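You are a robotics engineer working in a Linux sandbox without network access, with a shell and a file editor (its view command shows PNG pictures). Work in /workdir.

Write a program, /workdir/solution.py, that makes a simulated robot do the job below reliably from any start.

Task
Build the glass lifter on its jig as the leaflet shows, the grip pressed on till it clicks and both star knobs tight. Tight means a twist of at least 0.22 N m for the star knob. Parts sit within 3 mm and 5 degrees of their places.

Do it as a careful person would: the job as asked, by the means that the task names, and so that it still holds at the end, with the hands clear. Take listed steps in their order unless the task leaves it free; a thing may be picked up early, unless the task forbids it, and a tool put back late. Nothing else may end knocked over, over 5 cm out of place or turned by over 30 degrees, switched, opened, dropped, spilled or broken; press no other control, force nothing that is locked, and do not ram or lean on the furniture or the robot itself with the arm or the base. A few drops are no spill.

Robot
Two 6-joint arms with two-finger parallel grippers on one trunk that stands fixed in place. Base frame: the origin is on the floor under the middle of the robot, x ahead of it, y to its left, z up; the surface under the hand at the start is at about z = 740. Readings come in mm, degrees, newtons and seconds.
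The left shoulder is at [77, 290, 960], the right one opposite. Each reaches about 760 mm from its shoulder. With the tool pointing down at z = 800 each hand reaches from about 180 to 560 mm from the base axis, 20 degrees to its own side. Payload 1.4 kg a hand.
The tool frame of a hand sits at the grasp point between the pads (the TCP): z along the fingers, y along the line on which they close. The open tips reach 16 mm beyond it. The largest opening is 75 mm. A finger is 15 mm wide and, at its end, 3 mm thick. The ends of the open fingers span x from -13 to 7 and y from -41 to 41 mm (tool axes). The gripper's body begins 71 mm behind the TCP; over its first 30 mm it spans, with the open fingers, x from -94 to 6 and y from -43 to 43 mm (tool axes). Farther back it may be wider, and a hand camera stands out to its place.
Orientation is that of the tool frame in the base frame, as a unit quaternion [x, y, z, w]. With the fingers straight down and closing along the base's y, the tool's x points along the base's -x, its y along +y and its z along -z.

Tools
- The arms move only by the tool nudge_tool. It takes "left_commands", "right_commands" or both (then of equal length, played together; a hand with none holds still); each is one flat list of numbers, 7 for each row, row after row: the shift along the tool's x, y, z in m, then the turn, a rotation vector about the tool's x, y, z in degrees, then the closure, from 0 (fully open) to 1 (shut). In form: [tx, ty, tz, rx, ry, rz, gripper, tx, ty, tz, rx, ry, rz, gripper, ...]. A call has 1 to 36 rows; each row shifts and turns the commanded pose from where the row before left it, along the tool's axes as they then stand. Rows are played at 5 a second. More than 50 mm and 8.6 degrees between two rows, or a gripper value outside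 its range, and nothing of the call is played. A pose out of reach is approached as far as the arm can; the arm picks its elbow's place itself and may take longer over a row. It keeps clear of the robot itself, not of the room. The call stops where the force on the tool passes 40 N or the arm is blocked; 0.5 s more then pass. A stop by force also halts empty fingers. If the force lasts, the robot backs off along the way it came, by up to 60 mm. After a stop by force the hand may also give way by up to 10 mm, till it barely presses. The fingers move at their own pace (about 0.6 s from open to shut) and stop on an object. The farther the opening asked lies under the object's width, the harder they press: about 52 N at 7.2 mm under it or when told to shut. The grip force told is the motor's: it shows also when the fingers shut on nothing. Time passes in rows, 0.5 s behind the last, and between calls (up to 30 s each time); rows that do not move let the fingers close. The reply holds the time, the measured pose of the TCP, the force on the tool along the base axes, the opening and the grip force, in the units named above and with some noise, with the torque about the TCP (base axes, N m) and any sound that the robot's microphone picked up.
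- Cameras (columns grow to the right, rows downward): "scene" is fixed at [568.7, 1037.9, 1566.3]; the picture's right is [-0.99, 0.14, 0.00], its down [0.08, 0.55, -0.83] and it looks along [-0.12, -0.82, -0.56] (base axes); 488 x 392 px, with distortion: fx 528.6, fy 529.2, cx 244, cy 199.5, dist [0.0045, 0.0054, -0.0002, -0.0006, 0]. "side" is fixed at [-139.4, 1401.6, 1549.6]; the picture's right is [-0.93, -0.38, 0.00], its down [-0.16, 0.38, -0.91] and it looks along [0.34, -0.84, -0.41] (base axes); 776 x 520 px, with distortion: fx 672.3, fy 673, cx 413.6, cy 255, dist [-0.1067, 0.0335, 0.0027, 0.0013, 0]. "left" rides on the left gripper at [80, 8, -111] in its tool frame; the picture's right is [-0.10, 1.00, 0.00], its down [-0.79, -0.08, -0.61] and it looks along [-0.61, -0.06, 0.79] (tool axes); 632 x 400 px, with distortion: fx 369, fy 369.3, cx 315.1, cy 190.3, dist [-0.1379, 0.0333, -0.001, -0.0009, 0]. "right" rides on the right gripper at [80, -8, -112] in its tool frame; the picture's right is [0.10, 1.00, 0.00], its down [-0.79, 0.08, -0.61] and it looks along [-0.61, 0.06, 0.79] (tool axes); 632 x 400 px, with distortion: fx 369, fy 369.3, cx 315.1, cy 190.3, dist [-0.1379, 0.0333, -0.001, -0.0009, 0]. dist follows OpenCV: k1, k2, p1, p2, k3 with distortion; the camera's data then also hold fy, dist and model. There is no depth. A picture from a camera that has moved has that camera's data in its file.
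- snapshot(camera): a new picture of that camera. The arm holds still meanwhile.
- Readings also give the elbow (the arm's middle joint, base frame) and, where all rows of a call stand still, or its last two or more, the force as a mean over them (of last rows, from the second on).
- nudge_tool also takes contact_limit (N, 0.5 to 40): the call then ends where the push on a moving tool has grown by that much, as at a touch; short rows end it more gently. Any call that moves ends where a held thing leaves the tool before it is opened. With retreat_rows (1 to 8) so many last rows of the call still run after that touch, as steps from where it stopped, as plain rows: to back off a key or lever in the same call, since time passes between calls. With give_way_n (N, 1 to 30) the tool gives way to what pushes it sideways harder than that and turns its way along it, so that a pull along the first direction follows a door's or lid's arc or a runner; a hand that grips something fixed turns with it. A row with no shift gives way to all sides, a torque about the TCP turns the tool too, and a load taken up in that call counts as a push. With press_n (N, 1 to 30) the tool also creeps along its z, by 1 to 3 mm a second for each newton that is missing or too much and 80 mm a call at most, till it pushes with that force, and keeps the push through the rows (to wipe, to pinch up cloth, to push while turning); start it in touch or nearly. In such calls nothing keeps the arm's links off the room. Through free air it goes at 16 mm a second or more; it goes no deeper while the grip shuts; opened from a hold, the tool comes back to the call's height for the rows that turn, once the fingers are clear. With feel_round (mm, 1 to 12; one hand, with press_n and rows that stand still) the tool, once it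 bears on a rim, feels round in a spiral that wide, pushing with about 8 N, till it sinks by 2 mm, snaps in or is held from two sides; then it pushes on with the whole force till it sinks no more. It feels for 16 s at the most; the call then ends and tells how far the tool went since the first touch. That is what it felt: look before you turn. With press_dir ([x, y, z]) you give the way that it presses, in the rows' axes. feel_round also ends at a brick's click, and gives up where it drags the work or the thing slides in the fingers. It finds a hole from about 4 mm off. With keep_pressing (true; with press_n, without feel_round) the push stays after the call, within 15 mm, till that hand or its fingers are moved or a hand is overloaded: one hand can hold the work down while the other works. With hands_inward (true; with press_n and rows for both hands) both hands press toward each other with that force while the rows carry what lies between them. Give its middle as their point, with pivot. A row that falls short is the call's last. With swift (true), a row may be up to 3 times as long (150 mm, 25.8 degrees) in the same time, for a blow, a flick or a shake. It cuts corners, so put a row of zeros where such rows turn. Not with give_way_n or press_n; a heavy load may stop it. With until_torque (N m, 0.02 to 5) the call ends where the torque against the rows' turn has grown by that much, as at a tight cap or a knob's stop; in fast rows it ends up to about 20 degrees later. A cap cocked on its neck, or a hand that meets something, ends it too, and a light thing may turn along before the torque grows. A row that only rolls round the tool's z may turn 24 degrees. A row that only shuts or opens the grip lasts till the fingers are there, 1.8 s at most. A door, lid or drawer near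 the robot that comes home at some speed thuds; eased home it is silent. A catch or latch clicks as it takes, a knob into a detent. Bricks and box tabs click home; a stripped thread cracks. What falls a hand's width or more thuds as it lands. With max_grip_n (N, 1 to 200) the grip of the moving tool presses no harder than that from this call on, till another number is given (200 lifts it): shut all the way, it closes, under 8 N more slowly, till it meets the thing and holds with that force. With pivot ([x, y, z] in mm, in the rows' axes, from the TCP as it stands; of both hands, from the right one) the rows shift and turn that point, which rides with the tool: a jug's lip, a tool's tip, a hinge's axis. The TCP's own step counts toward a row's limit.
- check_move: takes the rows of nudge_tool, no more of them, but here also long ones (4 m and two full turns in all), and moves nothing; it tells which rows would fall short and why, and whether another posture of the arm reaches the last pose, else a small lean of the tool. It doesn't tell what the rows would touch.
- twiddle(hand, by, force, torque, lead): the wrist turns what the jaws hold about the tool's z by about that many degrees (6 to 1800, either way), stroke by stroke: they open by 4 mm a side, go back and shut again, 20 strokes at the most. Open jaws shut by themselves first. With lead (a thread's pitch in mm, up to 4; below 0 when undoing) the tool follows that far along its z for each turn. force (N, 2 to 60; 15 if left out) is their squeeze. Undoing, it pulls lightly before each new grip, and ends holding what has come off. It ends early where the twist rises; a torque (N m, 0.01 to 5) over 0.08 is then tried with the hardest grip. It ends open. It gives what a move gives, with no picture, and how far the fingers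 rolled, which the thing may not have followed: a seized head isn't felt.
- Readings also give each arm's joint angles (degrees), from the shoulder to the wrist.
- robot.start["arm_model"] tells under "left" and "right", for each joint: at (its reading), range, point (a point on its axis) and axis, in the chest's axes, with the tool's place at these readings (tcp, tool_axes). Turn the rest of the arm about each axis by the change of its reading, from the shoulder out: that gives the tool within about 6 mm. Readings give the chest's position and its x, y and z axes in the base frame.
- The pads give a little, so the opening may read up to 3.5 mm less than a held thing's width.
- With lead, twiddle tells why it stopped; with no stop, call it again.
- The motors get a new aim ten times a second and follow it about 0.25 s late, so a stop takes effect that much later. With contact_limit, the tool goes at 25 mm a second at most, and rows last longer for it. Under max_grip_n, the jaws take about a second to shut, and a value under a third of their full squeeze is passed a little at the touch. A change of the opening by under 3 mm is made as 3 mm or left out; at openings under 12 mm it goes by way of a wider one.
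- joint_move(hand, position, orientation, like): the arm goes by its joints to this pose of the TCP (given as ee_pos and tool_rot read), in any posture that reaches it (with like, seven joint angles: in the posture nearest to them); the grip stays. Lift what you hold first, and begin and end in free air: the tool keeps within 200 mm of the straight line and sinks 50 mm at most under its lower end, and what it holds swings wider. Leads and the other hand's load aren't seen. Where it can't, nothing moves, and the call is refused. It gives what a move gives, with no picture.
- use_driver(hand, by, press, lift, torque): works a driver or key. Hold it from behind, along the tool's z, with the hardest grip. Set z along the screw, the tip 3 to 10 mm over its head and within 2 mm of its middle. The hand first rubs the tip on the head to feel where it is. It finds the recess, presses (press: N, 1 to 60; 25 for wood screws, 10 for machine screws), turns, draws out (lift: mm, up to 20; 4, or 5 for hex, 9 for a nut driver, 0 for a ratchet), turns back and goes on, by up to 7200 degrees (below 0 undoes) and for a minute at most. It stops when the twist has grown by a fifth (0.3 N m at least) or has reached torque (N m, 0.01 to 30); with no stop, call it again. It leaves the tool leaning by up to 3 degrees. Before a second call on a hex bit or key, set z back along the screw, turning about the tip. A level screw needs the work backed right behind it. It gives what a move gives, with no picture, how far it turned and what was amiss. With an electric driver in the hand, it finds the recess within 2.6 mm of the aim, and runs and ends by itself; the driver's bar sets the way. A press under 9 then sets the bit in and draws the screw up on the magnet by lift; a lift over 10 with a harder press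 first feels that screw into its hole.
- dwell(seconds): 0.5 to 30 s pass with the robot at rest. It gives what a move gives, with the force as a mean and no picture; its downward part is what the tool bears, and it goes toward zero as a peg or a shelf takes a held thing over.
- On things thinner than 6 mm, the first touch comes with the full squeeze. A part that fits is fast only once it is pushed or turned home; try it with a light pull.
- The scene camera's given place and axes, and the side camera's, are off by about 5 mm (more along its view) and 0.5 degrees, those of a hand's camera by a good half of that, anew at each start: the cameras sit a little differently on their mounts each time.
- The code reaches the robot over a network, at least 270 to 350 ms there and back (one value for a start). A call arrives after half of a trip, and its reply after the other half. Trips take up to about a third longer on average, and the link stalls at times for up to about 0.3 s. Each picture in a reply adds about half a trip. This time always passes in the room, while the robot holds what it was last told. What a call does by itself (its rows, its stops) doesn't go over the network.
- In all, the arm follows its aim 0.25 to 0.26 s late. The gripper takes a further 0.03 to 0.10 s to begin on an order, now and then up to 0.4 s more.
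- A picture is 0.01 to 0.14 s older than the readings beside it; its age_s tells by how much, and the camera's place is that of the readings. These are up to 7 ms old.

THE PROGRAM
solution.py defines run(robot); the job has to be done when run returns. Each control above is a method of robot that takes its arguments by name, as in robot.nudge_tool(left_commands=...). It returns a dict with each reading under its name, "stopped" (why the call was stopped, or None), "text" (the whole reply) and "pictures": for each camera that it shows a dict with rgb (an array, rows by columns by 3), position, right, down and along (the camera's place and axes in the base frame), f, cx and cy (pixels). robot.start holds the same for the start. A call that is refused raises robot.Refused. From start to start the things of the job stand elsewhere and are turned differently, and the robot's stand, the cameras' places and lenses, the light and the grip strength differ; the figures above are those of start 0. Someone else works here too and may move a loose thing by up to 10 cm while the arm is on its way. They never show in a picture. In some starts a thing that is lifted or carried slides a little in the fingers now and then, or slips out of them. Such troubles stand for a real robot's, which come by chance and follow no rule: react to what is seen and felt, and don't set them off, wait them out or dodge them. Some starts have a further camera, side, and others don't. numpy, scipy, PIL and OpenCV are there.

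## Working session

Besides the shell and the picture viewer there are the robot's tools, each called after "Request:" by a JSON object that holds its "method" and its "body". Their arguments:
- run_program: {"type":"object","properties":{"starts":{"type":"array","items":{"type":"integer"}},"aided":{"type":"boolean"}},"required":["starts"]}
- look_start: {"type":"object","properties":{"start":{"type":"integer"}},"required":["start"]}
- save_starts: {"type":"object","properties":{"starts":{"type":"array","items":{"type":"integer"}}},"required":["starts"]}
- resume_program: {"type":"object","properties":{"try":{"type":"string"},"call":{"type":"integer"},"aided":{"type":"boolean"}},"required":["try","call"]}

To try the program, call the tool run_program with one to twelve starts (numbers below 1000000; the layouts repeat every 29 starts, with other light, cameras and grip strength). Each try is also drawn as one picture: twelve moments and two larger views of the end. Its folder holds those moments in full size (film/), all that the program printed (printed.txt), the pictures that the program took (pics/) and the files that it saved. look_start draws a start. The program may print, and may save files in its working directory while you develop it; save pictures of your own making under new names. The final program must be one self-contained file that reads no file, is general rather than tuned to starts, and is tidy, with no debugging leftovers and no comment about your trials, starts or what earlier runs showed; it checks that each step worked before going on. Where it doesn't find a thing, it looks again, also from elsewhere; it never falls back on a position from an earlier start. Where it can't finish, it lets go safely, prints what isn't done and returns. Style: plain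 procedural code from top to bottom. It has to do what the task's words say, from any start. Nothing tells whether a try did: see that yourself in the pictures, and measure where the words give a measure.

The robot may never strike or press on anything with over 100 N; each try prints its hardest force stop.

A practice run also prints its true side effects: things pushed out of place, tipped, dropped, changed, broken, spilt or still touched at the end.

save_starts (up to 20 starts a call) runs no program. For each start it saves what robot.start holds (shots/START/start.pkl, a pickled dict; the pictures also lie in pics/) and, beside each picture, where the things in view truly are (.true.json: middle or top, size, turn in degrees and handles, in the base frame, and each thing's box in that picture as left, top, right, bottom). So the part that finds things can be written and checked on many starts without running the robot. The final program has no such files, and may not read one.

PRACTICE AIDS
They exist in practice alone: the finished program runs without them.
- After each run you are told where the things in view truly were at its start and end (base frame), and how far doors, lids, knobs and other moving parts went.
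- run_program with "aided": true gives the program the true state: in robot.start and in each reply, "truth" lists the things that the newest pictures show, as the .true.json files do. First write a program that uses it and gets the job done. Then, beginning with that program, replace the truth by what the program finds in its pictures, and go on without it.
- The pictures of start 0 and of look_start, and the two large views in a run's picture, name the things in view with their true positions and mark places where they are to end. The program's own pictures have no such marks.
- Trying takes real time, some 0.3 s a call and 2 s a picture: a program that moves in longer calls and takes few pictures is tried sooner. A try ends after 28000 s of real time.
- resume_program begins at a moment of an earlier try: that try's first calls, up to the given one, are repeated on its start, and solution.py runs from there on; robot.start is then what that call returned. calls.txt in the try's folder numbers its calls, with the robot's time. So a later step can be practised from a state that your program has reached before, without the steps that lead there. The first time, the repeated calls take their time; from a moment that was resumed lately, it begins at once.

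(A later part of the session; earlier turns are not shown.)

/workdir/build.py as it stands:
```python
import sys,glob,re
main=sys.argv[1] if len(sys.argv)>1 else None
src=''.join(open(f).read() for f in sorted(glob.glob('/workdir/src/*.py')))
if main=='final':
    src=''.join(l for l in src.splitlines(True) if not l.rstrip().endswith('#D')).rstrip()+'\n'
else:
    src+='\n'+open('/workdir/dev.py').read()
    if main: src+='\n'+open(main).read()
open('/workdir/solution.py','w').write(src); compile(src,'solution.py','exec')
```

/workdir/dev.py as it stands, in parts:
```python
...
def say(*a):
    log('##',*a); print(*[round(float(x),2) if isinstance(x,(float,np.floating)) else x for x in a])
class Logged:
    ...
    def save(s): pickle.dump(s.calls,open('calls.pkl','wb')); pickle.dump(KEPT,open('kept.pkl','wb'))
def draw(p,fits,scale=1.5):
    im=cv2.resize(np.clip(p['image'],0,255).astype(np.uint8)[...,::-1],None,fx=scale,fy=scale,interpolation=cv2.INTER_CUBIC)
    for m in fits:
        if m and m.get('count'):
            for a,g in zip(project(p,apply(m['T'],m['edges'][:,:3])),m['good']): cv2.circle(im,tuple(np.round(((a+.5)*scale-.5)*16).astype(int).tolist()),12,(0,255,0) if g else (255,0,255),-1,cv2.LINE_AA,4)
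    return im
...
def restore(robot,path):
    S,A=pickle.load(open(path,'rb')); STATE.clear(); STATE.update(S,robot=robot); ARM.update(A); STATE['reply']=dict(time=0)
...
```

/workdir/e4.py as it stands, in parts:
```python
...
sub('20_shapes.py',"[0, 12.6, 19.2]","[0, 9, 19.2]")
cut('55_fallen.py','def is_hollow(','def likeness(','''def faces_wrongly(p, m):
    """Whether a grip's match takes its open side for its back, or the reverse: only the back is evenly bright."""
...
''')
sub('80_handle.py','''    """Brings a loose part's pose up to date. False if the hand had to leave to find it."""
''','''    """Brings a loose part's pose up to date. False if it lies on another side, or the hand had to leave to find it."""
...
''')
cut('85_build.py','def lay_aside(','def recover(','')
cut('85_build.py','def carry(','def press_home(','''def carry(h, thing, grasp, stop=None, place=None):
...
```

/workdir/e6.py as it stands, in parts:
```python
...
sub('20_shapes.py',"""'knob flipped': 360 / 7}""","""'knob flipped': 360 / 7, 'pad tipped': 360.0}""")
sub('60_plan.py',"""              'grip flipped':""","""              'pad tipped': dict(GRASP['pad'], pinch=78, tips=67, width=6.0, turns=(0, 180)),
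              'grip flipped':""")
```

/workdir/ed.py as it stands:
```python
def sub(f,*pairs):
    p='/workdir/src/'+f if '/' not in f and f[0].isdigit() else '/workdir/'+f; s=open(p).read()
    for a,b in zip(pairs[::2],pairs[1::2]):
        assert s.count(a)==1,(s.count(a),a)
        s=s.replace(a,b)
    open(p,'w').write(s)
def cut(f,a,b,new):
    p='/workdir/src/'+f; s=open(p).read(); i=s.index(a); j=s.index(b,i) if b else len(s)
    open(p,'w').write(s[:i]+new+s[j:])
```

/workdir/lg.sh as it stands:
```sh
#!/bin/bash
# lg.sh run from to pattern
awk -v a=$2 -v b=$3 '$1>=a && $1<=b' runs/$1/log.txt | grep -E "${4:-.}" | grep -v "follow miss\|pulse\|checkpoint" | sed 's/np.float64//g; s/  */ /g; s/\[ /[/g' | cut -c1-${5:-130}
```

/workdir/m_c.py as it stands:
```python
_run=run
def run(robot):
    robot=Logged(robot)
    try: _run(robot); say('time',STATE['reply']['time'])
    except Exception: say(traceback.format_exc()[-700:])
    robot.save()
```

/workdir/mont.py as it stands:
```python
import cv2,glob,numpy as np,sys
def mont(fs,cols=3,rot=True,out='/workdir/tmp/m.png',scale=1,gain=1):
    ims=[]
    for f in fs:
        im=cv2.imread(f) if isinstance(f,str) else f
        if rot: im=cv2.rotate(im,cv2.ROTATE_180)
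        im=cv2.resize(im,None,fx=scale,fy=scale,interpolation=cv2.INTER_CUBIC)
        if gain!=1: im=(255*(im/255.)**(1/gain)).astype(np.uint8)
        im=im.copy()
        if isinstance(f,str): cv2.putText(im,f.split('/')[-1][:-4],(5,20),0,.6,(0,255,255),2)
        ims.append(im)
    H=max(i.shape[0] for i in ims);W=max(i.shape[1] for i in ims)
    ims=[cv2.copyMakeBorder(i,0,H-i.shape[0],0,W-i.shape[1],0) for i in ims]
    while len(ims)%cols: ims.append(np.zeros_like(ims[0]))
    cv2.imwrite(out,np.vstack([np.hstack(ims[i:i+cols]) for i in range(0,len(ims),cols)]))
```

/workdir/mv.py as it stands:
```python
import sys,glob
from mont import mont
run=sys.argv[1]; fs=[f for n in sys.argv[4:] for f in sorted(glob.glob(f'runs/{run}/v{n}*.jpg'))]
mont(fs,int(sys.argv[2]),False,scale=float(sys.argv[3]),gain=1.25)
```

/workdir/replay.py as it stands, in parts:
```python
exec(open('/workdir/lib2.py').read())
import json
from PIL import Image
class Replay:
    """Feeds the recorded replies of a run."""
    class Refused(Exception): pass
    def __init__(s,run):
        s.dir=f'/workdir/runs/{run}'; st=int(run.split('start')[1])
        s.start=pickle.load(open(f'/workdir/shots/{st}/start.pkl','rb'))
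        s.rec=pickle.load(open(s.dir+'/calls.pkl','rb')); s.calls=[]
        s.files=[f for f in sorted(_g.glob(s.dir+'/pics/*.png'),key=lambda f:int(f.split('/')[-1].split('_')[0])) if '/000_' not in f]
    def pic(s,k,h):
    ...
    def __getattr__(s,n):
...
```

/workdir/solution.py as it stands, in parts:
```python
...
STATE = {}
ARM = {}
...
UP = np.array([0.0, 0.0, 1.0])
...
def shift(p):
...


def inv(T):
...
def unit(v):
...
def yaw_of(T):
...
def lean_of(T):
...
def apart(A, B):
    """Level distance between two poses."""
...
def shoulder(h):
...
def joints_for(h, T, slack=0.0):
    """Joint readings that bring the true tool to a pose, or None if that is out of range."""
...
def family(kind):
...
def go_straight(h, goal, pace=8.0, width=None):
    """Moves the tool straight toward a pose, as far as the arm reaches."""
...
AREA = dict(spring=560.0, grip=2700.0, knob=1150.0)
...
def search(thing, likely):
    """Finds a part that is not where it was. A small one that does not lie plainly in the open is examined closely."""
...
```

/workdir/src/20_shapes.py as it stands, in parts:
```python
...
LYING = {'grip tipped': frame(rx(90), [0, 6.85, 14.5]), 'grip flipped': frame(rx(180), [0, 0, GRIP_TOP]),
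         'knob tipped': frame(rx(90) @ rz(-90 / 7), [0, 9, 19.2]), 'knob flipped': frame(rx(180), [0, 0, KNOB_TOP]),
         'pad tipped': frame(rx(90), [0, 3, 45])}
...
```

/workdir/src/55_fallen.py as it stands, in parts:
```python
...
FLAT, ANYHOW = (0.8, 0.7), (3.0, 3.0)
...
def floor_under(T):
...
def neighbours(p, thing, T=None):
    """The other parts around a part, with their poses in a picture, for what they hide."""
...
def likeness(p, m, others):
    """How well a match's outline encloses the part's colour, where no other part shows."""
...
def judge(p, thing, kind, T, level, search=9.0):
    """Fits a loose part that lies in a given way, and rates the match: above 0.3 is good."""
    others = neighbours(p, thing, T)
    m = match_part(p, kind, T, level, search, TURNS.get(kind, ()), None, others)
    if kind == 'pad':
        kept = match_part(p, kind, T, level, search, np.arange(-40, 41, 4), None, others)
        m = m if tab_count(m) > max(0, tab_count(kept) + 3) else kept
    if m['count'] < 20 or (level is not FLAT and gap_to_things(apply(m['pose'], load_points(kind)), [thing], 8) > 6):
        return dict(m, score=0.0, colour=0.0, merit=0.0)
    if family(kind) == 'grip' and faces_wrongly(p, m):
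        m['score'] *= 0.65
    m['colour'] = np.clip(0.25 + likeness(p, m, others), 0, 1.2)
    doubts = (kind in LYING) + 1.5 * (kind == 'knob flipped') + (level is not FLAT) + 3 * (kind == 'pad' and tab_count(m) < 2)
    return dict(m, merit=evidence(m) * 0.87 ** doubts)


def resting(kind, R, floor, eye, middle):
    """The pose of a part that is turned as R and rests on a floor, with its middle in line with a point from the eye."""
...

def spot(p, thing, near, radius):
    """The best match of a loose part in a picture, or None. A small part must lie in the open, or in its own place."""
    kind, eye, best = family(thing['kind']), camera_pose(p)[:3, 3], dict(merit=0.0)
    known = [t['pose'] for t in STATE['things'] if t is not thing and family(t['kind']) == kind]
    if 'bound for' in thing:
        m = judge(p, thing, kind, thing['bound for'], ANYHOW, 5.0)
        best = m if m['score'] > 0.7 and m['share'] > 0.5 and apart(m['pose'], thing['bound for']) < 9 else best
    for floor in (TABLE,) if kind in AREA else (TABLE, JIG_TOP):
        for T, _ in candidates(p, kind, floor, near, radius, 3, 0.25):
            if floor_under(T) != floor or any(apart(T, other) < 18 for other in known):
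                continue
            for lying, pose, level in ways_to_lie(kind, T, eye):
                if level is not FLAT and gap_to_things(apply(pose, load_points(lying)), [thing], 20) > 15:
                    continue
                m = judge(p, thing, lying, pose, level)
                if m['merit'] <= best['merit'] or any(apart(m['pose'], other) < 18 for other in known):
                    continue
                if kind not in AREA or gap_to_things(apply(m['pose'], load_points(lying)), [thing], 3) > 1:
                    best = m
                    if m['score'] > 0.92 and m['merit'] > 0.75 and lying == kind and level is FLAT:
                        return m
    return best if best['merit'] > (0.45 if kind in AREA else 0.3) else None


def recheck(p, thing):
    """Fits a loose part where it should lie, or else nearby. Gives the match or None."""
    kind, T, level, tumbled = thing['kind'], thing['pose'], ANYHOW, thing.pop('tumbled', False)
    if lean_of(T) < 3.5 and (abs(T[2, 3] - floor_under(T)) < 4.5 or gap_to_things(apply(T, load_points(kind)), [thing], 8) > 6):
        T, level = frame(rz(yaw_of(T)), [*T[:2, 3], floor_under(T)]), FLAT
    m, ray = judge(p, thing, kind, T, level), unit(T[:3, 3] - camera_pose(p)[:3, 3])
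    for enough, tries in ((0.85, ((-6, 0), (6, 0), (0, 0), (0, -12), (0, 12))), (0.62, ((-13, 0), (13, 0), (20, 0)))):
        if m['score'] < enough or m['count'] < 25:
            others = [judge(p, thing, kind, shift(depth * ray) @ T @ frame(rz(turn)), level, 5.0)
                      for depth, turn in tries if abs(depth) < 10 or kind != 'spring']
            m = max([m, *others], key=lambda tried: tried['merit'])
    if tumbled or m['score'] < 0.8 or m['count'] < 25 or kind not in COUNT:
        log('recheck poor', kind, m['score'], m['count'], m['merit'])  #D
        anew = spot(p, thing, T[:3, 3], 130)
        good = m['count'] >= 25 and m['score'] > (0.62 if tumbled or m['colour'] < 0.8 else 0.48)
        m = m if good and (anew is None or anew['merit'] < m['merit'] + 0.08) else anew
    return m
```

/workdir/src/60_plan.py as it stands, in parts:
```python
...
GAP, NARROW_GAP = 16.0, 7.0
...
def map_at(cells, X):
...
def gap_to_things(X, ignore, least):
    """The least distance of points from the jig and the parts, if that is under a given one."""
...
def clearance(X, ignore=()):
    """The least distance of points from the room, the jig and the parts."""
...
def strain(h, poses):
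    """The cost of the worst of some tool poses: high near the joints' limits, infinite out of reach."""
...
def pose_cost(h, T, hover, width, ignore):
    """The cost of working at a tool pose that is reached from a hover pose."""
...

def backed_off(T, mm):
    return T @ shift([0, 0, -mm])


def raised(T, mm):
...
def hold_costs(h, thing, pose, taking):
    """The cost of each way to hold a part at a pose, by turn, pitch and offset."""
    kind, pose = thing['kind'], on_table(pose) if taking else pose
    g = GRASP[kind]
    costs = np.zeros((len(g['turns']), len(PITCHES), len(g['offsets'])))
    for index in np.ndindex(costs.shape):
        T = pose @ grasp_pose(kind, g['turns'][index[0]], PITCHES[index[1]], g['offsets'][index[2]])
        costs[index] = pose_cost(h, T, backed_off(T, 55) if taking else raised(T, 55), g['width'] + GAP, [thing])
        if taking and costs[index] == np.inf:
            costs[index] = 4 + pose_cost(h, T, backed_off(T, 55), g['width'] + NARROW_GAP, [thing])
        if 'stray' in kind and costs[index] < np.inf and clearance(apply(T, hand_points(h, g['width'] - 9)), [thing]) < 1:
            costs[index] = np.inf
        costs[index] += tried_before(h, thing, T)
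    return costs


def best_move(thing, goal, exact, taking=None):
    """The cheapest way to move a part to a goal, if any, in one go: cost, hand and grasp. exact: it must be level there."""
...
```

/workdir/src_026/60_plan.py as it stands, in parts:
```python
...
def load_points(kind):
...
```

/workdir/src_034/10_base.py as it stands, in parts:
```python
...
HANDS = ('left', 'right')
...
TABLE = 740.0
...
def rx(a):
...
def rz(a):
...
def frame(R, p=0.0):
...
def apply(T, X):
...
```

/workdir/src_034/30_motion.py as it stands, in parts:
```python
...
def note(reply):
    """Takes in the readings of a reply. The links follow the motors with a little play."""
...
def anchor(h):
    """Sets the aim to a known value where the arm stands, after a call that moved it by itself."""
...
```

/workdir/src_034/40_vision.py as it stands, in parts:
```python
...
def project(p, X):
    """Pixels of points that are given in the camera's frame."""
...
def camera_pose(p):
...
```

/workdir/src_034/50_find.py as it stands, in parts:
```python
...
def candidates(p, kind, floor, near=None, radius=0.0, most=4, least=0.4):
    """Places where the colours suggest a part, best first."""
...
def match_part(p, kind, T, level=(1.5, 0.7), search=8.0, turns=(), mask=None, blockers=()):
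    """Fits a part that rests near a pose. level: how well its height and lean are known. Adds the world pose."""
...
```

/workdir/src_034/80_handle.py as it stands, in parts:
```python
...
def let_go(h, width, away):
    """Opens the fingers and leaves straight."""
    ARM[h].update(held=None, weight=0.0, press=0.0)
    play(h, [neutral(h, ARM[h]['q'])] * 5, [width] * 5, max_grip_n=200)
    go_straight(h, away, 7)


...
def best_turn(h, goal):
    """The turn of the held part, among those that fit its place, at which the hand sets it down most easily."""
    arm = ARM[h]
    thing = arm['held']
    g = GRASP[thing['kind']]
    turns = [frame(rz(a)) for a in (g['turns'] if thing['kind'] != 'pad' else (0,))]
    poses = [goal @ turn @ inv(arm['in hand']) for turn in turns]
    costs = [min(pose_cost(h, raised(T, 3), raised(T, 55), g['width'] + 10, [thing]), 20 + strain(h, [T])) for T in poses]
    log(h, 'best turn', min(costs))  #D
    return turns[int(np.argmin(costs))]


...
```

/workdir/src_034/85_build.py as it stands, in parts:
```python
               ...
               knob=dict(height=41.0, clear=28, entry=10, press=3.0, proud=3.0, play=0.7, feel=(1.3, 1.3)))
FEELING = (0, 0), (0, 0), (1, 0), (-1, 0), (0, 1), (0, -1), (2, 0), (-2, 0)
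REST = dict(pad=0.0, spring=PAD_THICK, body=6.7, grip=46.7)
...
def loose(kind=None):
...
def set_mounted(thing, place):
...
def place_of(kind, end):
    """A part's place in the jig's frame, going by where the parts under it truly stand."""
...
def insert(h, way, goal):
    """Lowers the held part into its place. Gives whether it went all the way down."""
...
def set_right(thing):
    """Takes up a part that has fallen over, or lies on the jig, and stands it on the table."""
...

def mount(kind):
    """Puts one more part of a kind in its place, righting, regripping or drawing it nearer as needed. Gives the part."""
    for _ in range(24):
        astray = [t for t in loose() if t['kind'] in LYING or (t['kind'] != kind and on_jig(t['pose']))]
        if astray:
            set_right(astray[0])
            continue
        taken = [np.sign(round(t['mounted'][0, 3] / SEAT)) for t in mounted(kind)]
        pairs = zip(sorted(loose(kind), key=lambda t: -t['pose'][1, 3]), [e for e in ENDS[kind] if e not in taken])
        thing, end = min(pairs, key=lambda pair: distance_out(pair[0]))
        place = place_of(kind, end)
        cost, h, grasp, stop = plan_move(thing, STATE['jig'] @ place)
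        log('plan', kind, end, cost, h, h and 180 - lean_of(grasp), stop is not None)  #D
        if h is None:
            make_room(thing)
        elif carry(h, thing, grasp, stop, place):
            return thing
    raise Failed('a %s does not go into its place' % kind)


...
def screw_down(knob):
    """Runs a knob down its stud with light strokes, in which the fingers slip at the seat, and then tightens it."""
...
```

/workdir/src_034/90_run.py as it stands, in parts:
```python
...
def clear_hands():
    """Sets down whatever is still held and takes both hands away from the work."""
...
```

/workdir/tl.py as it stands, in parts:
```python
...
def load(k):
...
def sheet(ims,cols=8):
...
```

```bash
cd /workdir && cat > t73.py <<'E'
exec(open('tl.py').read())
K=pickle.load(open('runs/034_start26/kept.pkl','rb')); ims=[]
def toppled(p,thing,T):
    eye,others=camera_pose(p)[:3,3],neighbours(p,thing,T)
    tries=[match_part(p,'pad tipped',resting('pad tipped',rz(turn)@rx(roll),TABLE,eye,apply(T,[0,0,5])),(4,10),16,(),None,others) for turn in range(0,360,30) for roll in (-15,15,45)]
    tries.sort(key=lambda m:-m['score']*(m['count']>30))
    tries=[match_part(p,'pad tipped',m['pose'],(4,10),4,(),None,others) for m in tries[:4]]
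    return max(tries,key=lambda m:m['score']*(m['count']>30)),others
for k in K:
    if k['name'] in('search','slip'):
        h,p=load(k); th=[t for t in k['things'] if t['kind']=='pad' and 'bound for' in t][0]
        for T,s in candidates(p,'pad',TABLE,None,0,3,0.25):
            t0=time.time(); m,o=toppled(p,th,T)
            U=m['pose']@LYING['pad tipped']
            print(k['call'],T[:2,3].round(),U[:3,3].round(),U[:3,2],round(m['score'],2),m['count'],round(m['share'],2),round(float(likeness(p,m,o)),2),round(time.time()-t0,1))
E
python t73.py
```

```text
43 [ 546. -340.] [ 508. -286.  778.] [ 0.02 -0.99  0.17] 0.35 35 1.0 0.1 1.8
43 [764.  66.] [699.  29. 765.] [-0.68 -0.34 -0.65] 0.26 40 0.92 0.18 1.4
47 [ 718. -220.] [ 623. -270.  777.] [0.   0.97 0.25] 0.49 47 1.0 0.07 1.2
47 [ 710. -146.] [ 653. -179.  774.] [-0.6  -0.07 -0.8 ] 0.4 49 1.0 0.29 1.2
49 [ 726. -190.] [ 663. -180.  768.] [-0.53 -0.01 -0.85] 0.7 59 1.0 0.27 1.2
49 [718. -50.] [689. -53. 781.] [-0.31  0.61 -0.73] 0.42 42 1.0 -0.01 1.1
51 [ 514. -310.] [ 490. -294.  782.] [ 0.53  0.66 -0.52] 0.6 54 1.0 0.8 1.5
51 [ 594. -318.] [ 542. -274.  785.] [-0.48 -0.83  0.29] 0.42 33 0.6 -0.08 1.2
51 [756.  56.] [711.   9. 788.] [-0.58  0.37 -0.73] 0.49 48 1.0 0.05 1.4
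53 [ 500. -316.] [ 488. -291.  784.] [0.01 1.   0.07] 0.83 127 1.0 0.77 1.5
53 [ 572. -336.] [ 530. -310.  770.] [ 0.07  0.7  -0.71] 0.41 34 0.87 0.41 1.1
53 [ 222. -232.] [ 229. -202.  787.] [ 0.96 -0.02 -0.27] 0.31 36 0.75 0.06 1.1
58 [466. 394.] [455. 404. 773.] [ 0.58 -0.53 -0.61] 0.45 34 1.0 0.83 1.0
58 [210. 288.] [222. 342. 779.] [-0.08 -0.97  0.22] 0.25 13 0.72 0.1 0.9
58 [214. 158.] [261. 180. 782.] [-0.95 -0.01  0.32] 0.37 41 1.0 0.12 1.0
60 [218. 306.] [247. 276. 786.] [-0.98  0.06 -0.2 ] 0.45 34 0.71 0.34 0.9
63 [ 592. -308.] [ 591. -296.  786.] [-0.25 -0.94  0.21] 0.48 15 0.21 0.48 0.5
63 [ 160. -430.] [ 201. -397.  784.] [ 0.06 -1.    0.06] 0.14 17 0.83 0.05 0.9
65 [720. -86.] [ 659. -123.  786.] [0.86 0.16 0.49] 0.59 32 0.59 0.4 1.5
65 [ 730. -222.] [ 675. -221.  768.] [-0.67 -0.04 -0.74] 0.41 47 1.0 0.37 1.6
65 [ 218. -184.] [ 205. -215.  780.] [ 0.95 -0.03  0.31] 0.35 32 0.56 0.03 1.4
68 [468. 390.] [459. 407. 783.] [-0.62  0.68  0.39] 0.57 33 0.33 0.91 1.5
68 [218. 478.] [229. 470. 785.] [ 0.68 -0.02 -0.73] 0.39 40 1.0 0.07 1.1
71 [ 216. -494.] [ 235. -488.  781.] [ 0.98  0.01 -0.21] 0.29 40 0.88 0.14 1.0
71 [ 154. -536.] [ 192. -513.  772.] [ 0.58 -0.36 -0.73] 0.29 37 1.0 0.09 0.8
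73 [ 740. -230.] [ 697. -234.  787.] [-0.42 -0.84  0.34] 0.25 37 0.92 0.33 1.2
73 [ 886. -238.] [ 777. -262.  785.] [ 0.16  0.98 -0.11] 0.53 40 0.8 0.39 1.4
73 [724. 156.] [718. 124. 764.] [-0.47  0.56 -0.69] 0.56 55 0.95 0.02 1.5
```

```bash
cd /workdir && cat > t73.py <<'E'
exec(open('tl.py').read())
K=pickle.load(open('runs/034_start26/kept.pkl','rb')); ims=[]
T0=frame(rz(180)@rx(-3),[488,-290,740])
for k in K:
    if k['call'] in(43,47,51,53,65,73):
        h,p=load(k); th=[t for t in k['things'] if t['kind']=='pad' and 'bound for' in t][0]
        o=neighbours(p,th,T0)
        m=max((match_part(p,'pad tipped',T0@frame(rz(a)),(4,10),8,(),None,o) for a in (-10,0,10)),key=lambda m:m['score'])
        U=m['pose']@LYING['pad tipped']
        print(k['call'],U[:3,3].round(),U[:3,2],round(m['score'],2),m['count'],round(m['share'],2),round(float(likeness(p,m,o)),2))
        u=project(p,apply(m['T'],[0,0,45])); im=draw(p,[m],2); r=int(2*369/m['T'][2,3]*85)
        ims.append(cv2.rotate(cv2.resize(cv2.getRectSubPix(im,(2*r,2*r),tuple(2*u)),(380,380)),cv2.ROTATE_180))
sheet(ims,3)
E
rm -f tmp/m.png; python t73.py
```

```text
43 [ 490. -291.  786.] [0.01 1.   0.07] 0.85 119 0.94 0.74
47 [ 487. -290.  783.] [-0.    1.    0.07] 0.75 70 1.0 0.7
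51 [ 489. -291.  785.] [0.01 1.   0.07] 0.84 130 0.99 0.82
53 [ 488. -291.  784.] [0.01 1.   0.07] 0.86 130 1.0 0.77
65 [ 486. -293.  786.] [0.02 1.   0.07] 0.86 87 1.0 0.7
73 [ 491. -291.  785.] [0.01 1.   0.07] 0.85 109 0.87 0.77
```

View /workdir/tmp/m.png

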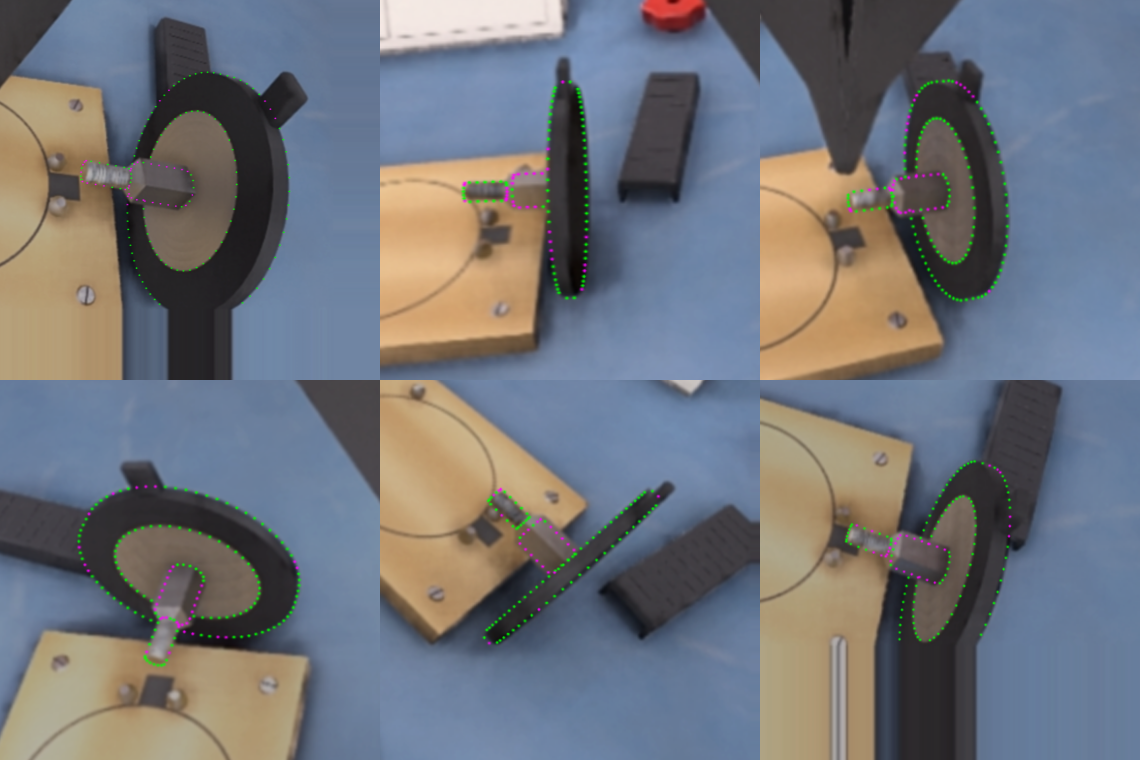

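```bash
cd /workdir && cat > e7.py <<'E'
import sys; sys.path.insert(0,'/workdir')
from ed import *
sub('55_fallen.py','''    if m['count'] < 20 or (level is not FLAT and gap_to_things(apply(m['pose'], load_points(kind)), [thing], 8) > 6):
''','''    afloat = level is not FLAT and kind != 'pad tipped' and gap_to_things(apply(m['pose'], load_points(kind)), [thing], 8) > 6
    if m['count'] < 20 or afloat:
''')
sub('55_fallen.py','''def spot(p, thing, near, radius):''','''def spot_toppled(p, thing, near, radius):
    """The best match of a pad that stands on its rim, or lies on its rim and its stud, or None."""
    kind, eye, tries = 'pad tipped', camera_pose(p)[:3, 3], []
    for T, _ in candidates(p, 'pad', TABLE, near, radius, 3, 0.25):
        others = neighbours(p, thing, T)
        for turn, roll in itertools.product(range(0, 360, 20), (-45, -25, -4, 22, 45)):
            pose = resting(kind, rz(turn) @ rx(roll), TABLE, eye, T[:3, 3])
            if map_at(STATE['room'], apply(pose, [[0, 0, 45]]))[0] <= TABLE:
                tries.append(match_part(p, kind, pose, (8, 10), 24, (), None, others))
    tries.sort(key=lambda m: -m['score'] * min(m['count'], 60))
    tries = [judge(p, thing, kind, top_up(m['pose']), (8, 10), 5.0) for m in tries[:6]]
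    return max((m for m in tries if m['score'] > 0.72 and m['merit'] > 0.4), key=lambda m: m['merit'], default=None)


def top_up(T):
    """Of the equivalent poses of a tipped pad, the one whose z axis points at the top of the rim."""
    across = unit(np.cross(T[:3, 1], UP))
    return frame(np.c_[across, T[:3, 1], np.cross(across, T[:3, 1])], apply(T, [0, 0, 45])) @ shift([0, 0, -45])


def spot(p, thing, near, radius):''')
sub('55_fallen.py','''    return best if best['merit'] > (0.45 if kind in AREA else 0.3) else None
''','''    if kind == 'pad' and best['merit'] < 0.45:
        best = spot_toppled(p, thing, near, radius) or best
    return best if best['merit'] > (0.45 if kind in AREA else 0.3) else None
''')
sub('55_fallen.py','''    if lean_of(T) < 3.5 and (abs(T[2, 3] - floor_under(T)) < 4.5 or gap_to_things(apply(T, load_points(kind)), [thing], 8) > 6):
''','''    grounded = abs(T[2, 3] - floor_under(T)) < 4.5 or gap_to_things(apply(T, load_points(kind)), [thing], 8) > 6
    if lean_of(T) < 3.5 and grounded and kind != 'pad tipped':
''')
sub('55_fallen.py','''    if family(kind) == 'grip' and faces''','''    if kind == 'pad tipped':
        m['pose'] = top_up(m['pose'])
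    if family(kind) == 'grip' and faces''')
sub('55_fallen.py',"judge(p, thing, kind, top_up(m['pose']), (8, 10), 5.0)","judge(p, thing, kind, m['pose'], (8, 10), 5.0)")
# elbow margin
sub('60_plan.py','''def backed_off(T, mm):''','''def placing_cost(h, T, width, thing):
    """The cost of setting a part down at a tool pose. A nearly stretched arm cannot be placed finely."""
    cost = pose_cost(h, T, raised(T, 55), width, [thing])
    return cost + ((max(0, -42 - joints_for(h, raised(T, 55))[2]) / 7) ** 2 if cost < np.inf else 0)


def drawn_in(h, T):
    """A tool pose, brought a little nearer to the shoulder if the arm cannot well reach it."""
    poses = [shift(mm * unit((shoulder(h) - T[:3, 3]) * [1, 1, 0])) @ T for mm in range(0, 17, 4)]
    return next((U for U in poses if joints_for(h, U) is not None), T)


def backed_off(T, mm):''')
sub('60_plan.py','''        costs[index] = pose_cost(h, T, backed_off(T, 55) if taking else raised(T, 55), g['width'] + GAP, [thing])
        if taking and costs[index] == np.inf:
''','''        if not taking:
            costs[index] = placing_cost(h, T, g['width'] + GAP, thing)
            continue
        costs[index] = pose_cost(h, T, backed_off(T, 55), g['width'] + GAP, [thing])
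        if costs[index] == np.inf:
''')
sub('80_handle.py','''min(pose_cost(h, raised(T, 3), raised(T, 55), g['width'] + 10, [thing]), 20 + strain(h, [T])) for T in poses]''',
 '''min(placing_cost(h, raised(T, 3), g['width'] + 10, thing), 20 + strain(h, [T])) for T in poses]''')
sub('80_handle.py','''    go_straight(h, away, 7)''','''    go_straight(h, drawn_in(h, away), 7)''')
sub('85_build.py','''FEELING = (0, 0), (0, 0), (1, 0), (-1, 0), (0, 1), (0, -1), (2, 0), (-2, 0)''',
 '''FEELING = (0, 0), (0, 0), (1, 0), (-1, 0), (0, 1), (0, -1), (2, 0), (-2, 0), (1, 1.5), (-1, -1.5), (1, -1.5), (-1, 1.5)''')
sub('85_build.py','''def mount(kind):''','''def on_stud(knob):
    """The place of the stud on which a loose knob seems to sit, or None."""
    seen = inv(STATE['jig']) @ knob['pose']
    place = place_of('knob', 1 if seen[0, 3] > 0 else -1)
    sits = knob['kind'] in ('knob', 'knob stray') and apart(seen, place) < 16 and seen[2, 3] > 25 and lean_of(seen) < 15
    return frame(rz(yaw_of(seen)), place[:3, 3]) if sits else None


def has_caught(knob):
    """Whether a knob sits on a stud after all. There it has taken the thread, and lifting it would lift the work."""
    if on_stud(knob) is not None:
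        search(knob, [knob['pose'][:3, 3]])
    place = on_stud(knob)
    if place is not None:
        knob['kind'] = 'knob'
        set_mounted(knob, place)
    return place is not None


def mount(kind):''')
sub('85_build.py','''        astray = [t for t in loose() if''','''        for knob in (t for t in loose() if kind == family(t['kind']) == 'knob'):
            if has_caught(knob):
                return knob
        astray = [t for t in loose() if''')
E
python e7.py && python build.py m_c.py && grep -n "def inspect" -A3 solution.py | head -3 && cat > t73.py <<'E'
exec(open('tl.py').read())
K=pickle.load(open('runs/034_start26/kept.pkl','rb')); ims=[]
S,A=pickle.load(open('runs/034_start26/cp_slip42.pkl','rb'))
for k in K:
    if k['name'] in('search','slip'):
        h,p=load(k); STATE.update(room=S['room'],bare=S['bare']); th=[t for t in k['things'] if t['kind']=='pad' and 'bound for' in t][0]
        t0=time.time(); m=spot(p,th,None,0)
        print(k['call'],m and (m['kind'],m['pose'][:3,3].round(),m['pose'][:3,1],round(m['score'],2),m['count'],round(m['merit'],2)),round(time.time()-t0,1))
        if m: best=m
th.update(kind=best['kind'],pose=best['pose']); ARM.update(A); c,h,g=best_move(th,None,True); print(c,h,g)
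E
python t73.py
```

```text
2127:def inspect(h, p, thing, place):
2128-    """Looks whether a part sits in its place, and notes where it is. Near its place, a part lies low and level only if
2129-    it has gone in."""
43 None 12.0
47 None 7.2
49 None 6.6
51 ('pad tipped', array([ 489., -285.,  740.]), array([-0.01, -1.  , -0.07]), 0.84, 128, np.float64(0.71)) 15.1
53 ('pad tipped', array([ 489., -285.,  740.]), array([-0.01, -1.  , -0.07]), 0.85, 129, np.float64(0.69)) 18.8
55 None 0.6
58 ('pad tipped', array([437., 409., 708.]), array([-0.68,  0.37,  0.63]), 1.0, 76, np.float64(1.11)) 10.7
60 None 3.2
63 None 7.0
65 None 10.4
68 None 8.0
71 None 6.0
73 None 3.4
5.360753767325967 left [[-0.67  0.    0.74 -6.95]
 [ 0.    1.    0.    0.  ]
 [-0.74  0.   -0.67 82.91]
 [ 0.    0.    0.    1.  ]]
```

```bash
cd /workdir && cat > e8.py <<'E'
import sys; sys.path.insert(0,'/workdir')
from ed import *
cut('55_fallen.py','def spot_toppled','def top_up','''def spot_toppled(p, thing, near, radius):
    """The best match of a pad that stands on its rim, or lies on its rim and its stud, or None."""
    kind, eye, tries = 'pad tipped', camera_pose(p)[:3, 3], []
    for T, _ in candidates(p, 'pad', TABLE, near, radius, 3, 0.25):
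        others = neighbours(p, thing, T)
        for turn, roll in itertools.product(range(0, 360, 20), (-45, -25, -4, 22, 45)):
            pose = resting(kind, rz(turn) @ rx(roll), TABLE, eye, T[:3, 3])
            if clearance(apply(pose, [[0, 0, 45]]), [thing]) > 5:
                tries.append(match_part(p, kind, pose, (8, 10), 24, (), None, others))
    tries.sort(key=lambda m: -m['score'] * min(m['count'], 60))
    tries = [judge(p, thing, kind, m['pose'], (8, 10), 5.0) for m in tries[:8]]
    tries = [m for m in tries if m['score'] > 0.72 and m['merit'] > 0.4
             and -9 < apply(m['pose'], load_points(kind))[:, 2].min() - TABLE < 20
             and gap_to_things(apply(m['pose'], [[0, 0, 45]]), [thing], 9) > 8]
    return max(tries, key=lambda m: m['merit'], default=None)


''')
E
python e8.py && python build.py m_c.py && python t73.py; grep -n "^ *[0-9]" runs/034_start26/calls.txt | sed -n 40,46p; head -5 runs/034_start26/calls.txt;  grep -n "" runs/034_start25/calls.txt | sed -n 432,443p | cut -c1-120; ls runs/034_start25/*.pkl
```

```text
43 None 12.0
47 None 6.8
49 None 7.4
51 ('pad tipped', array([ 489., -285.,  740.]), array([-0.01, -1.  , -0.07]), 0.84, 128, np.float64(0.71)) 21.2
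53 ('pad tipped', array([ 489., -285.,  740.]), array([-0.01, -1.  , -0.07]), 0.85, 129, np.float64(0.69)) 21.3
55 None 0.7
58 None 12.0
60 None 3.3
63 None 8.5
65 None 13.4
68 None 8.2
71 None 8.4
73 None 9.6
0.0003220175523651337 right [[ 1. -0.  0.  1.]
 [-0. -1.  0. -0.]
 [ 0.  0. -1. 83.]
 [ 0.  0.  0.  1.]]
40:40 138.3 s snapshot
41:41 143.5 s nudge_tool
42:42 144.6 s joint_move
43:43 144.9 s snapshot
44:44 147.0 s nudge_tool
45:45 150.0 s nudge_tool
46:46 155.6 s nudge_tool
1 0.9 s joint_move
2 2.0 s joint_move
3 6.8 s nudge_tool
4 11.1 s nudge_tool
5 15.9 s nudge_tool
432:432 1113.1 s nudge_tool
433:433 1114.6 s nudge_tool
434:434 1116.2 s nudge_tool
435:435 1120.2 s nudge_tool
436:436 1122.0 s nudge_tool
437:437 1123.9 s nudge_tool
438:438 1127.6 s nudge_tool
439:439 1128.6 s joint_move
440:440 1129.0 s snapshot
441:441 1137.3 s nudge_tool
442:442 1143.8 s nudge_tool
443:443 1144.1 s snapshot
runs/034_start25/calls.pkl
runs/034_start25/cp_body0.pkl
runs/034_start25/cp_clicked.pkl
runs/034_start25/cp_gather.pkl
runs/034_start25/cp_grip0.pkl
runs/034_start25/cp_knob0.pkl
runs/034_start25/cp_pad0.pkl
runs/034_start25/cp_pad1.pkl
runs/034_start25/cp_slip454.pkl
runs/034_start25/cp_spring0.pkl
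runs/034_start25/cp_spring1.pkl
runs/034_start25/cp_survey.pkl
runs/034_start25/cp_tight0.pkl
runs/034_start25/kept.pkl
```

```bash
cd /workdir && cat > m_r.py <<'E'
CASES={144.6:('034_start26','slip42','pad',(495,-220)),1128.6:('034_start25','tight0','knob',None)}
def run(robot):
    name,cp,kind,at=CASES[min(CASES,key=lambda t:abs(t-robot.start['time']))]
    robot=Logged(robot); restore(robot,f'/workdir/runs/{name}/cp_{cp}.pkl')
    try:
        note(robot.start)
        for h in HANDS:
            ARM[h].update(held=None,weight=0.0,press=0.0,parked=False,asked=ARM[h]['width']); anchor(h)
        if kind=='knob':
            ARM['right']['parked']=True
            k=loose('knob')[0]; k['pose']=k['bound for']=STATE['jig']@place_of('knob',1)
            k=mount('knob'); say('mounted',k['mounted'][:3,3]); screw_down(k)
        else:
            thing=[t for t in loose(kind) if 'bound for' in t][0]
            search(thing,[np.array([*at,750.])]); say('found',thing['kind'],thing['pose'][:3,3])
            set_right(thing); say('righted',thing['kind'],thing['pose'][:3,3],lean_of(thing['pose']))
            say('mounted',mount(kind)['mounted'][:3,3]); say('mounted',mount(kind)['mounted'][:3,3])
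        clear_hands(); say('time',STATE['reply']['time'])
    except Exception: say(traceback.format_exc()[-700:])
    robot.save()
E
python build.py m_r.py
```

```text
(no output)
```

Request:
{"method": "resume_program", "body": {"try": "034_start26", "call": 42}}

```text
start 26: the program ran to its end; ended at 499 s after 105 calls; force stops 0; side effects: none; picture: runs/035_start26/film.png
truly, at the start (base frame, mm): suction pad middle [481.0, 386.0, 763.0], turned -25.0 degrees; coil spring middle [648.0, 33.0, 747.0], turned -57.0 degrees; suction pad middle [441.0, -430.0, 763.0], turned -89.0 degrees; coil spring middle [355.0, -346.0, 747.0], turned 4.0 degrees; lifter body middle [356.0, -145.0, 766.0], turned -93.0 degrees; handle grip middle [569.0, -340.0, 747.0], turned 1.0 degrees; star knob middle [556.0, 172.0, 749.0], turned -66.0 degrees; star knob middle [710.0, -339.0, 749.0], turned 140.0 degrees
truly, at the end (base frame, mm): suction pad middle [505.0, 47.0, 775.0], turned 90.0 degrees; coil spring middle [648.0, 33.0, 747.0], turned -57.0 degrees; suction pad middle [505.0, -208.0, 775.0], turned -90.0 degrees; coil spring middle [355.0, -346.0, 747.0], turned 4.0 degrees; lifter body middle [356.0, -145.0, 766.0], turned -93.0 degrees; handle grip middle [581.0, -329.0, 747.0], turned -9.0 degrees; star knob middle [556.0, 172.0, 749.0], turned -66.0 degrees; star knob middle [710.0, -339.0, 749.0], turned 140.0 degrees
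found pad tipped [ 489.1  -284.5   744.13]
righted pad [ 437.64 -415.85  743.36] 0.37
mounted [-121.2    -0.25    0.  ]
mounted [120.94  -0.37   0.  ]
time 498.9
```

Request:
{"method": "resume_program", "body": {"try": "034_start25", "call": 439}}

```text
start 25: the program ran to its end; ended at 1640 s after 182 calls; force stops 0; side effects: none; picture: runs/036_start25/film.png
truly, at the start (base frame, mm): suction pad middle [464.0, 317.0, 763.0], turned 91.0 degrees; coil spring middle [530.0, 118.0, 747.0], turned 44.0 degrees; suction pad middle [371.0, -498.0, 763.0], turned -64.0 degrees; coil spring middle [627.0, -229.0, 747.0], turned -132.0 degrees; lifter body middle [342.0, -162.0, 766.0], turned -89.0 degrees; handle grip middle [647.0, -416.0, 747.0], turned 49.0 degrees; star knob middle [592.0, 113.0, 749.0], turned -37.0 degrees; star knob middle [490.0, -402.0, 749.0], turned -48.0 degrees
truly, at the end (base frame, mm): suction pad middle [504.0, -3.0, 775.0], turned 90.0 degrees; coil spring middle [505.0, -8.0, 766.0], turned 76.0 degrees; suction pad middle [505.0, -255.0, 775.0], turned -91.0 degrees; coil spring middle [504.0, -249.0, 766.0], turned -146.0 degrees; lifter body middle [505.0, -129.0, 785.0], turned -90.0 degrees; handle grip middle [505.0, -129.0, 805.0], turned -90.0 degrees; star knob middle [504.0, -9.0, 794.0], turned -77.0 degrees; star knob middle [505.0, -249.0, 794.0], turned -79.0 degrees
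mounted [119.95  -0.89  41.  ]
time 1639.3
```

```bash
cd /workdir && ./lg.sh 035_start26 0 45 "" 150 | grep -v route | head -30; rm -f tmp/m.png; ls runs/035_start26/v*.jpg | head -14 | tr '\n' ' '; python mv.py 035_start26 3 0.42 00 01 02 03 2>&1 | tail -1; ./lg.sh 036_start25 0 25 "" 150 | grep -v route | head
```

```text
 11 217.4 spotted pad tipped [489.1 -284.5 744.13] 4.17 0.74 0.49
 15 263.9 ## found pad tipped [489.1 -284.5 744.13]
 15 263.9 set right pad tipped 0.0 right 0.0
 17 279.9 recheck poor pad tipped 0.81 69 0.6
 17 279.9 right look pad tipped [0.61 -0.68 -0.49 0.79 0.06 -0.89] 0.81 69
 19 284.3 recheck poor pad tipped 0.74 63 0.5
 19 284.3 right look pad tipped [4.75 2.32 8. 0.79 0.06 -0.91] 0.74 63
 21 291.0 right closed 6.5 error [-0.67 0.64 -0.05 -0.02 0.01 -0.09] after [-0.67 0.75 -0.05 -0.07 0.01 -0.09]
 22 293.8 right lay aside pad tipped 90.02 [8.4, 32.0, 0.0]
 29 313.0 recheck poor pad 0.87 140 0.67
 29 313.0 right look pad [-6.79 -3.25 3.36 0.19 0.31 9.3 ] 0.87 140
 29 313.0 ## righted pad [437.64 -415.85 743.36] 0.37
 29 313.0 plan pad -1 0.31 right 0.0 False
 31 319.0 right look pad [3.63 3.92 -1.53 -0.04 0.12 89.31] 0.98 168
 31 319.0 plan pad -1 0.49 right 0.0 False
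 33 325.1 right look pad [-0.69 -1.27 -0.38 -0.33 0.29 -0.04] 0.94 154
 35 328.9 right look pad [-1. 0.23 1.34 -0.06 0.41 -0.58] 0.93 152
 39 338.9 right closed 11.5 error [0.55 0.44 0.6 -0.09 -0.12 -0.29] after [0.53 0.36 0.59 -0.07 -0.12 -0.29]
 41 341.8 right held pad 11.5 [0.2 0.13 0.45 -0.03 0.79 -0.37] 0.94 117
 41 341.8 right best turn 0.24
 43 347.2 right held pad 11.5 [-0.02 0.02 0.03 -0.02 -0.02 -0.05] 0.82 101
 43 347.2 right jig [0.33 -1.02 2.06 0.03 -0.17 -0.04] 0.96 79
 43 347.2 right bring 0 [0.47 1.51 -17.14 -0.12 0.17 0.23]
runs/035_start26/v005_search.jpg runs/035_start26/v007_search.jpg runs/035_start26/v009_search.jpg runs/035_start26/v011_search.jpg runs/035_start26/v013_search.jpg runs/035_start26/v015_search.jpg runs/035_start26/v017_look_pad tipped.jpg runs/035_start26/v019_look_pad tipped.jpg runs/035_start26/v026_down.jpg runs/035_start26/v029_look_pad.jpg runs/035_start26/v031_look_pad.jpg runs/035_start26/v033_look_pad.jpg runs/035_start26/v035_look_pad.jpg runs/035_start26/v041_held.jpg  1 1128.6 reply joint_move ['stops so far: 1']
 2 1129.7 reply joint_move ['stops so far: 1']
 3 1130.8 reply nudge_tool ['stops so far: 1', 'stopped in row 6 (left hand): the held thing left the tool; the commanded pose is now the measured one
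 3 1135.2 left stopped: stopped in row 6 (left hand): the held thing left the tool; the commanded pose is now the measured one
 4 1135.2 reply joint_move ['stops so far: 1']
 6 1136.3 reply nudge_tool ['stops so far: 1']
 7 1143.4 reply nudge_tool ['stops so far: 1']
 8 1149.4 right jig [-0.82 -0.4 1.74 -0.59 -0.03 -0.34] 0.6 216
 8 1149.4 right work [0.34 0.32 0.01 0.01 -0.01 0.24] 0.58 137
 9 1149.4 reply nudge_tool ['stops so far: 1']
```

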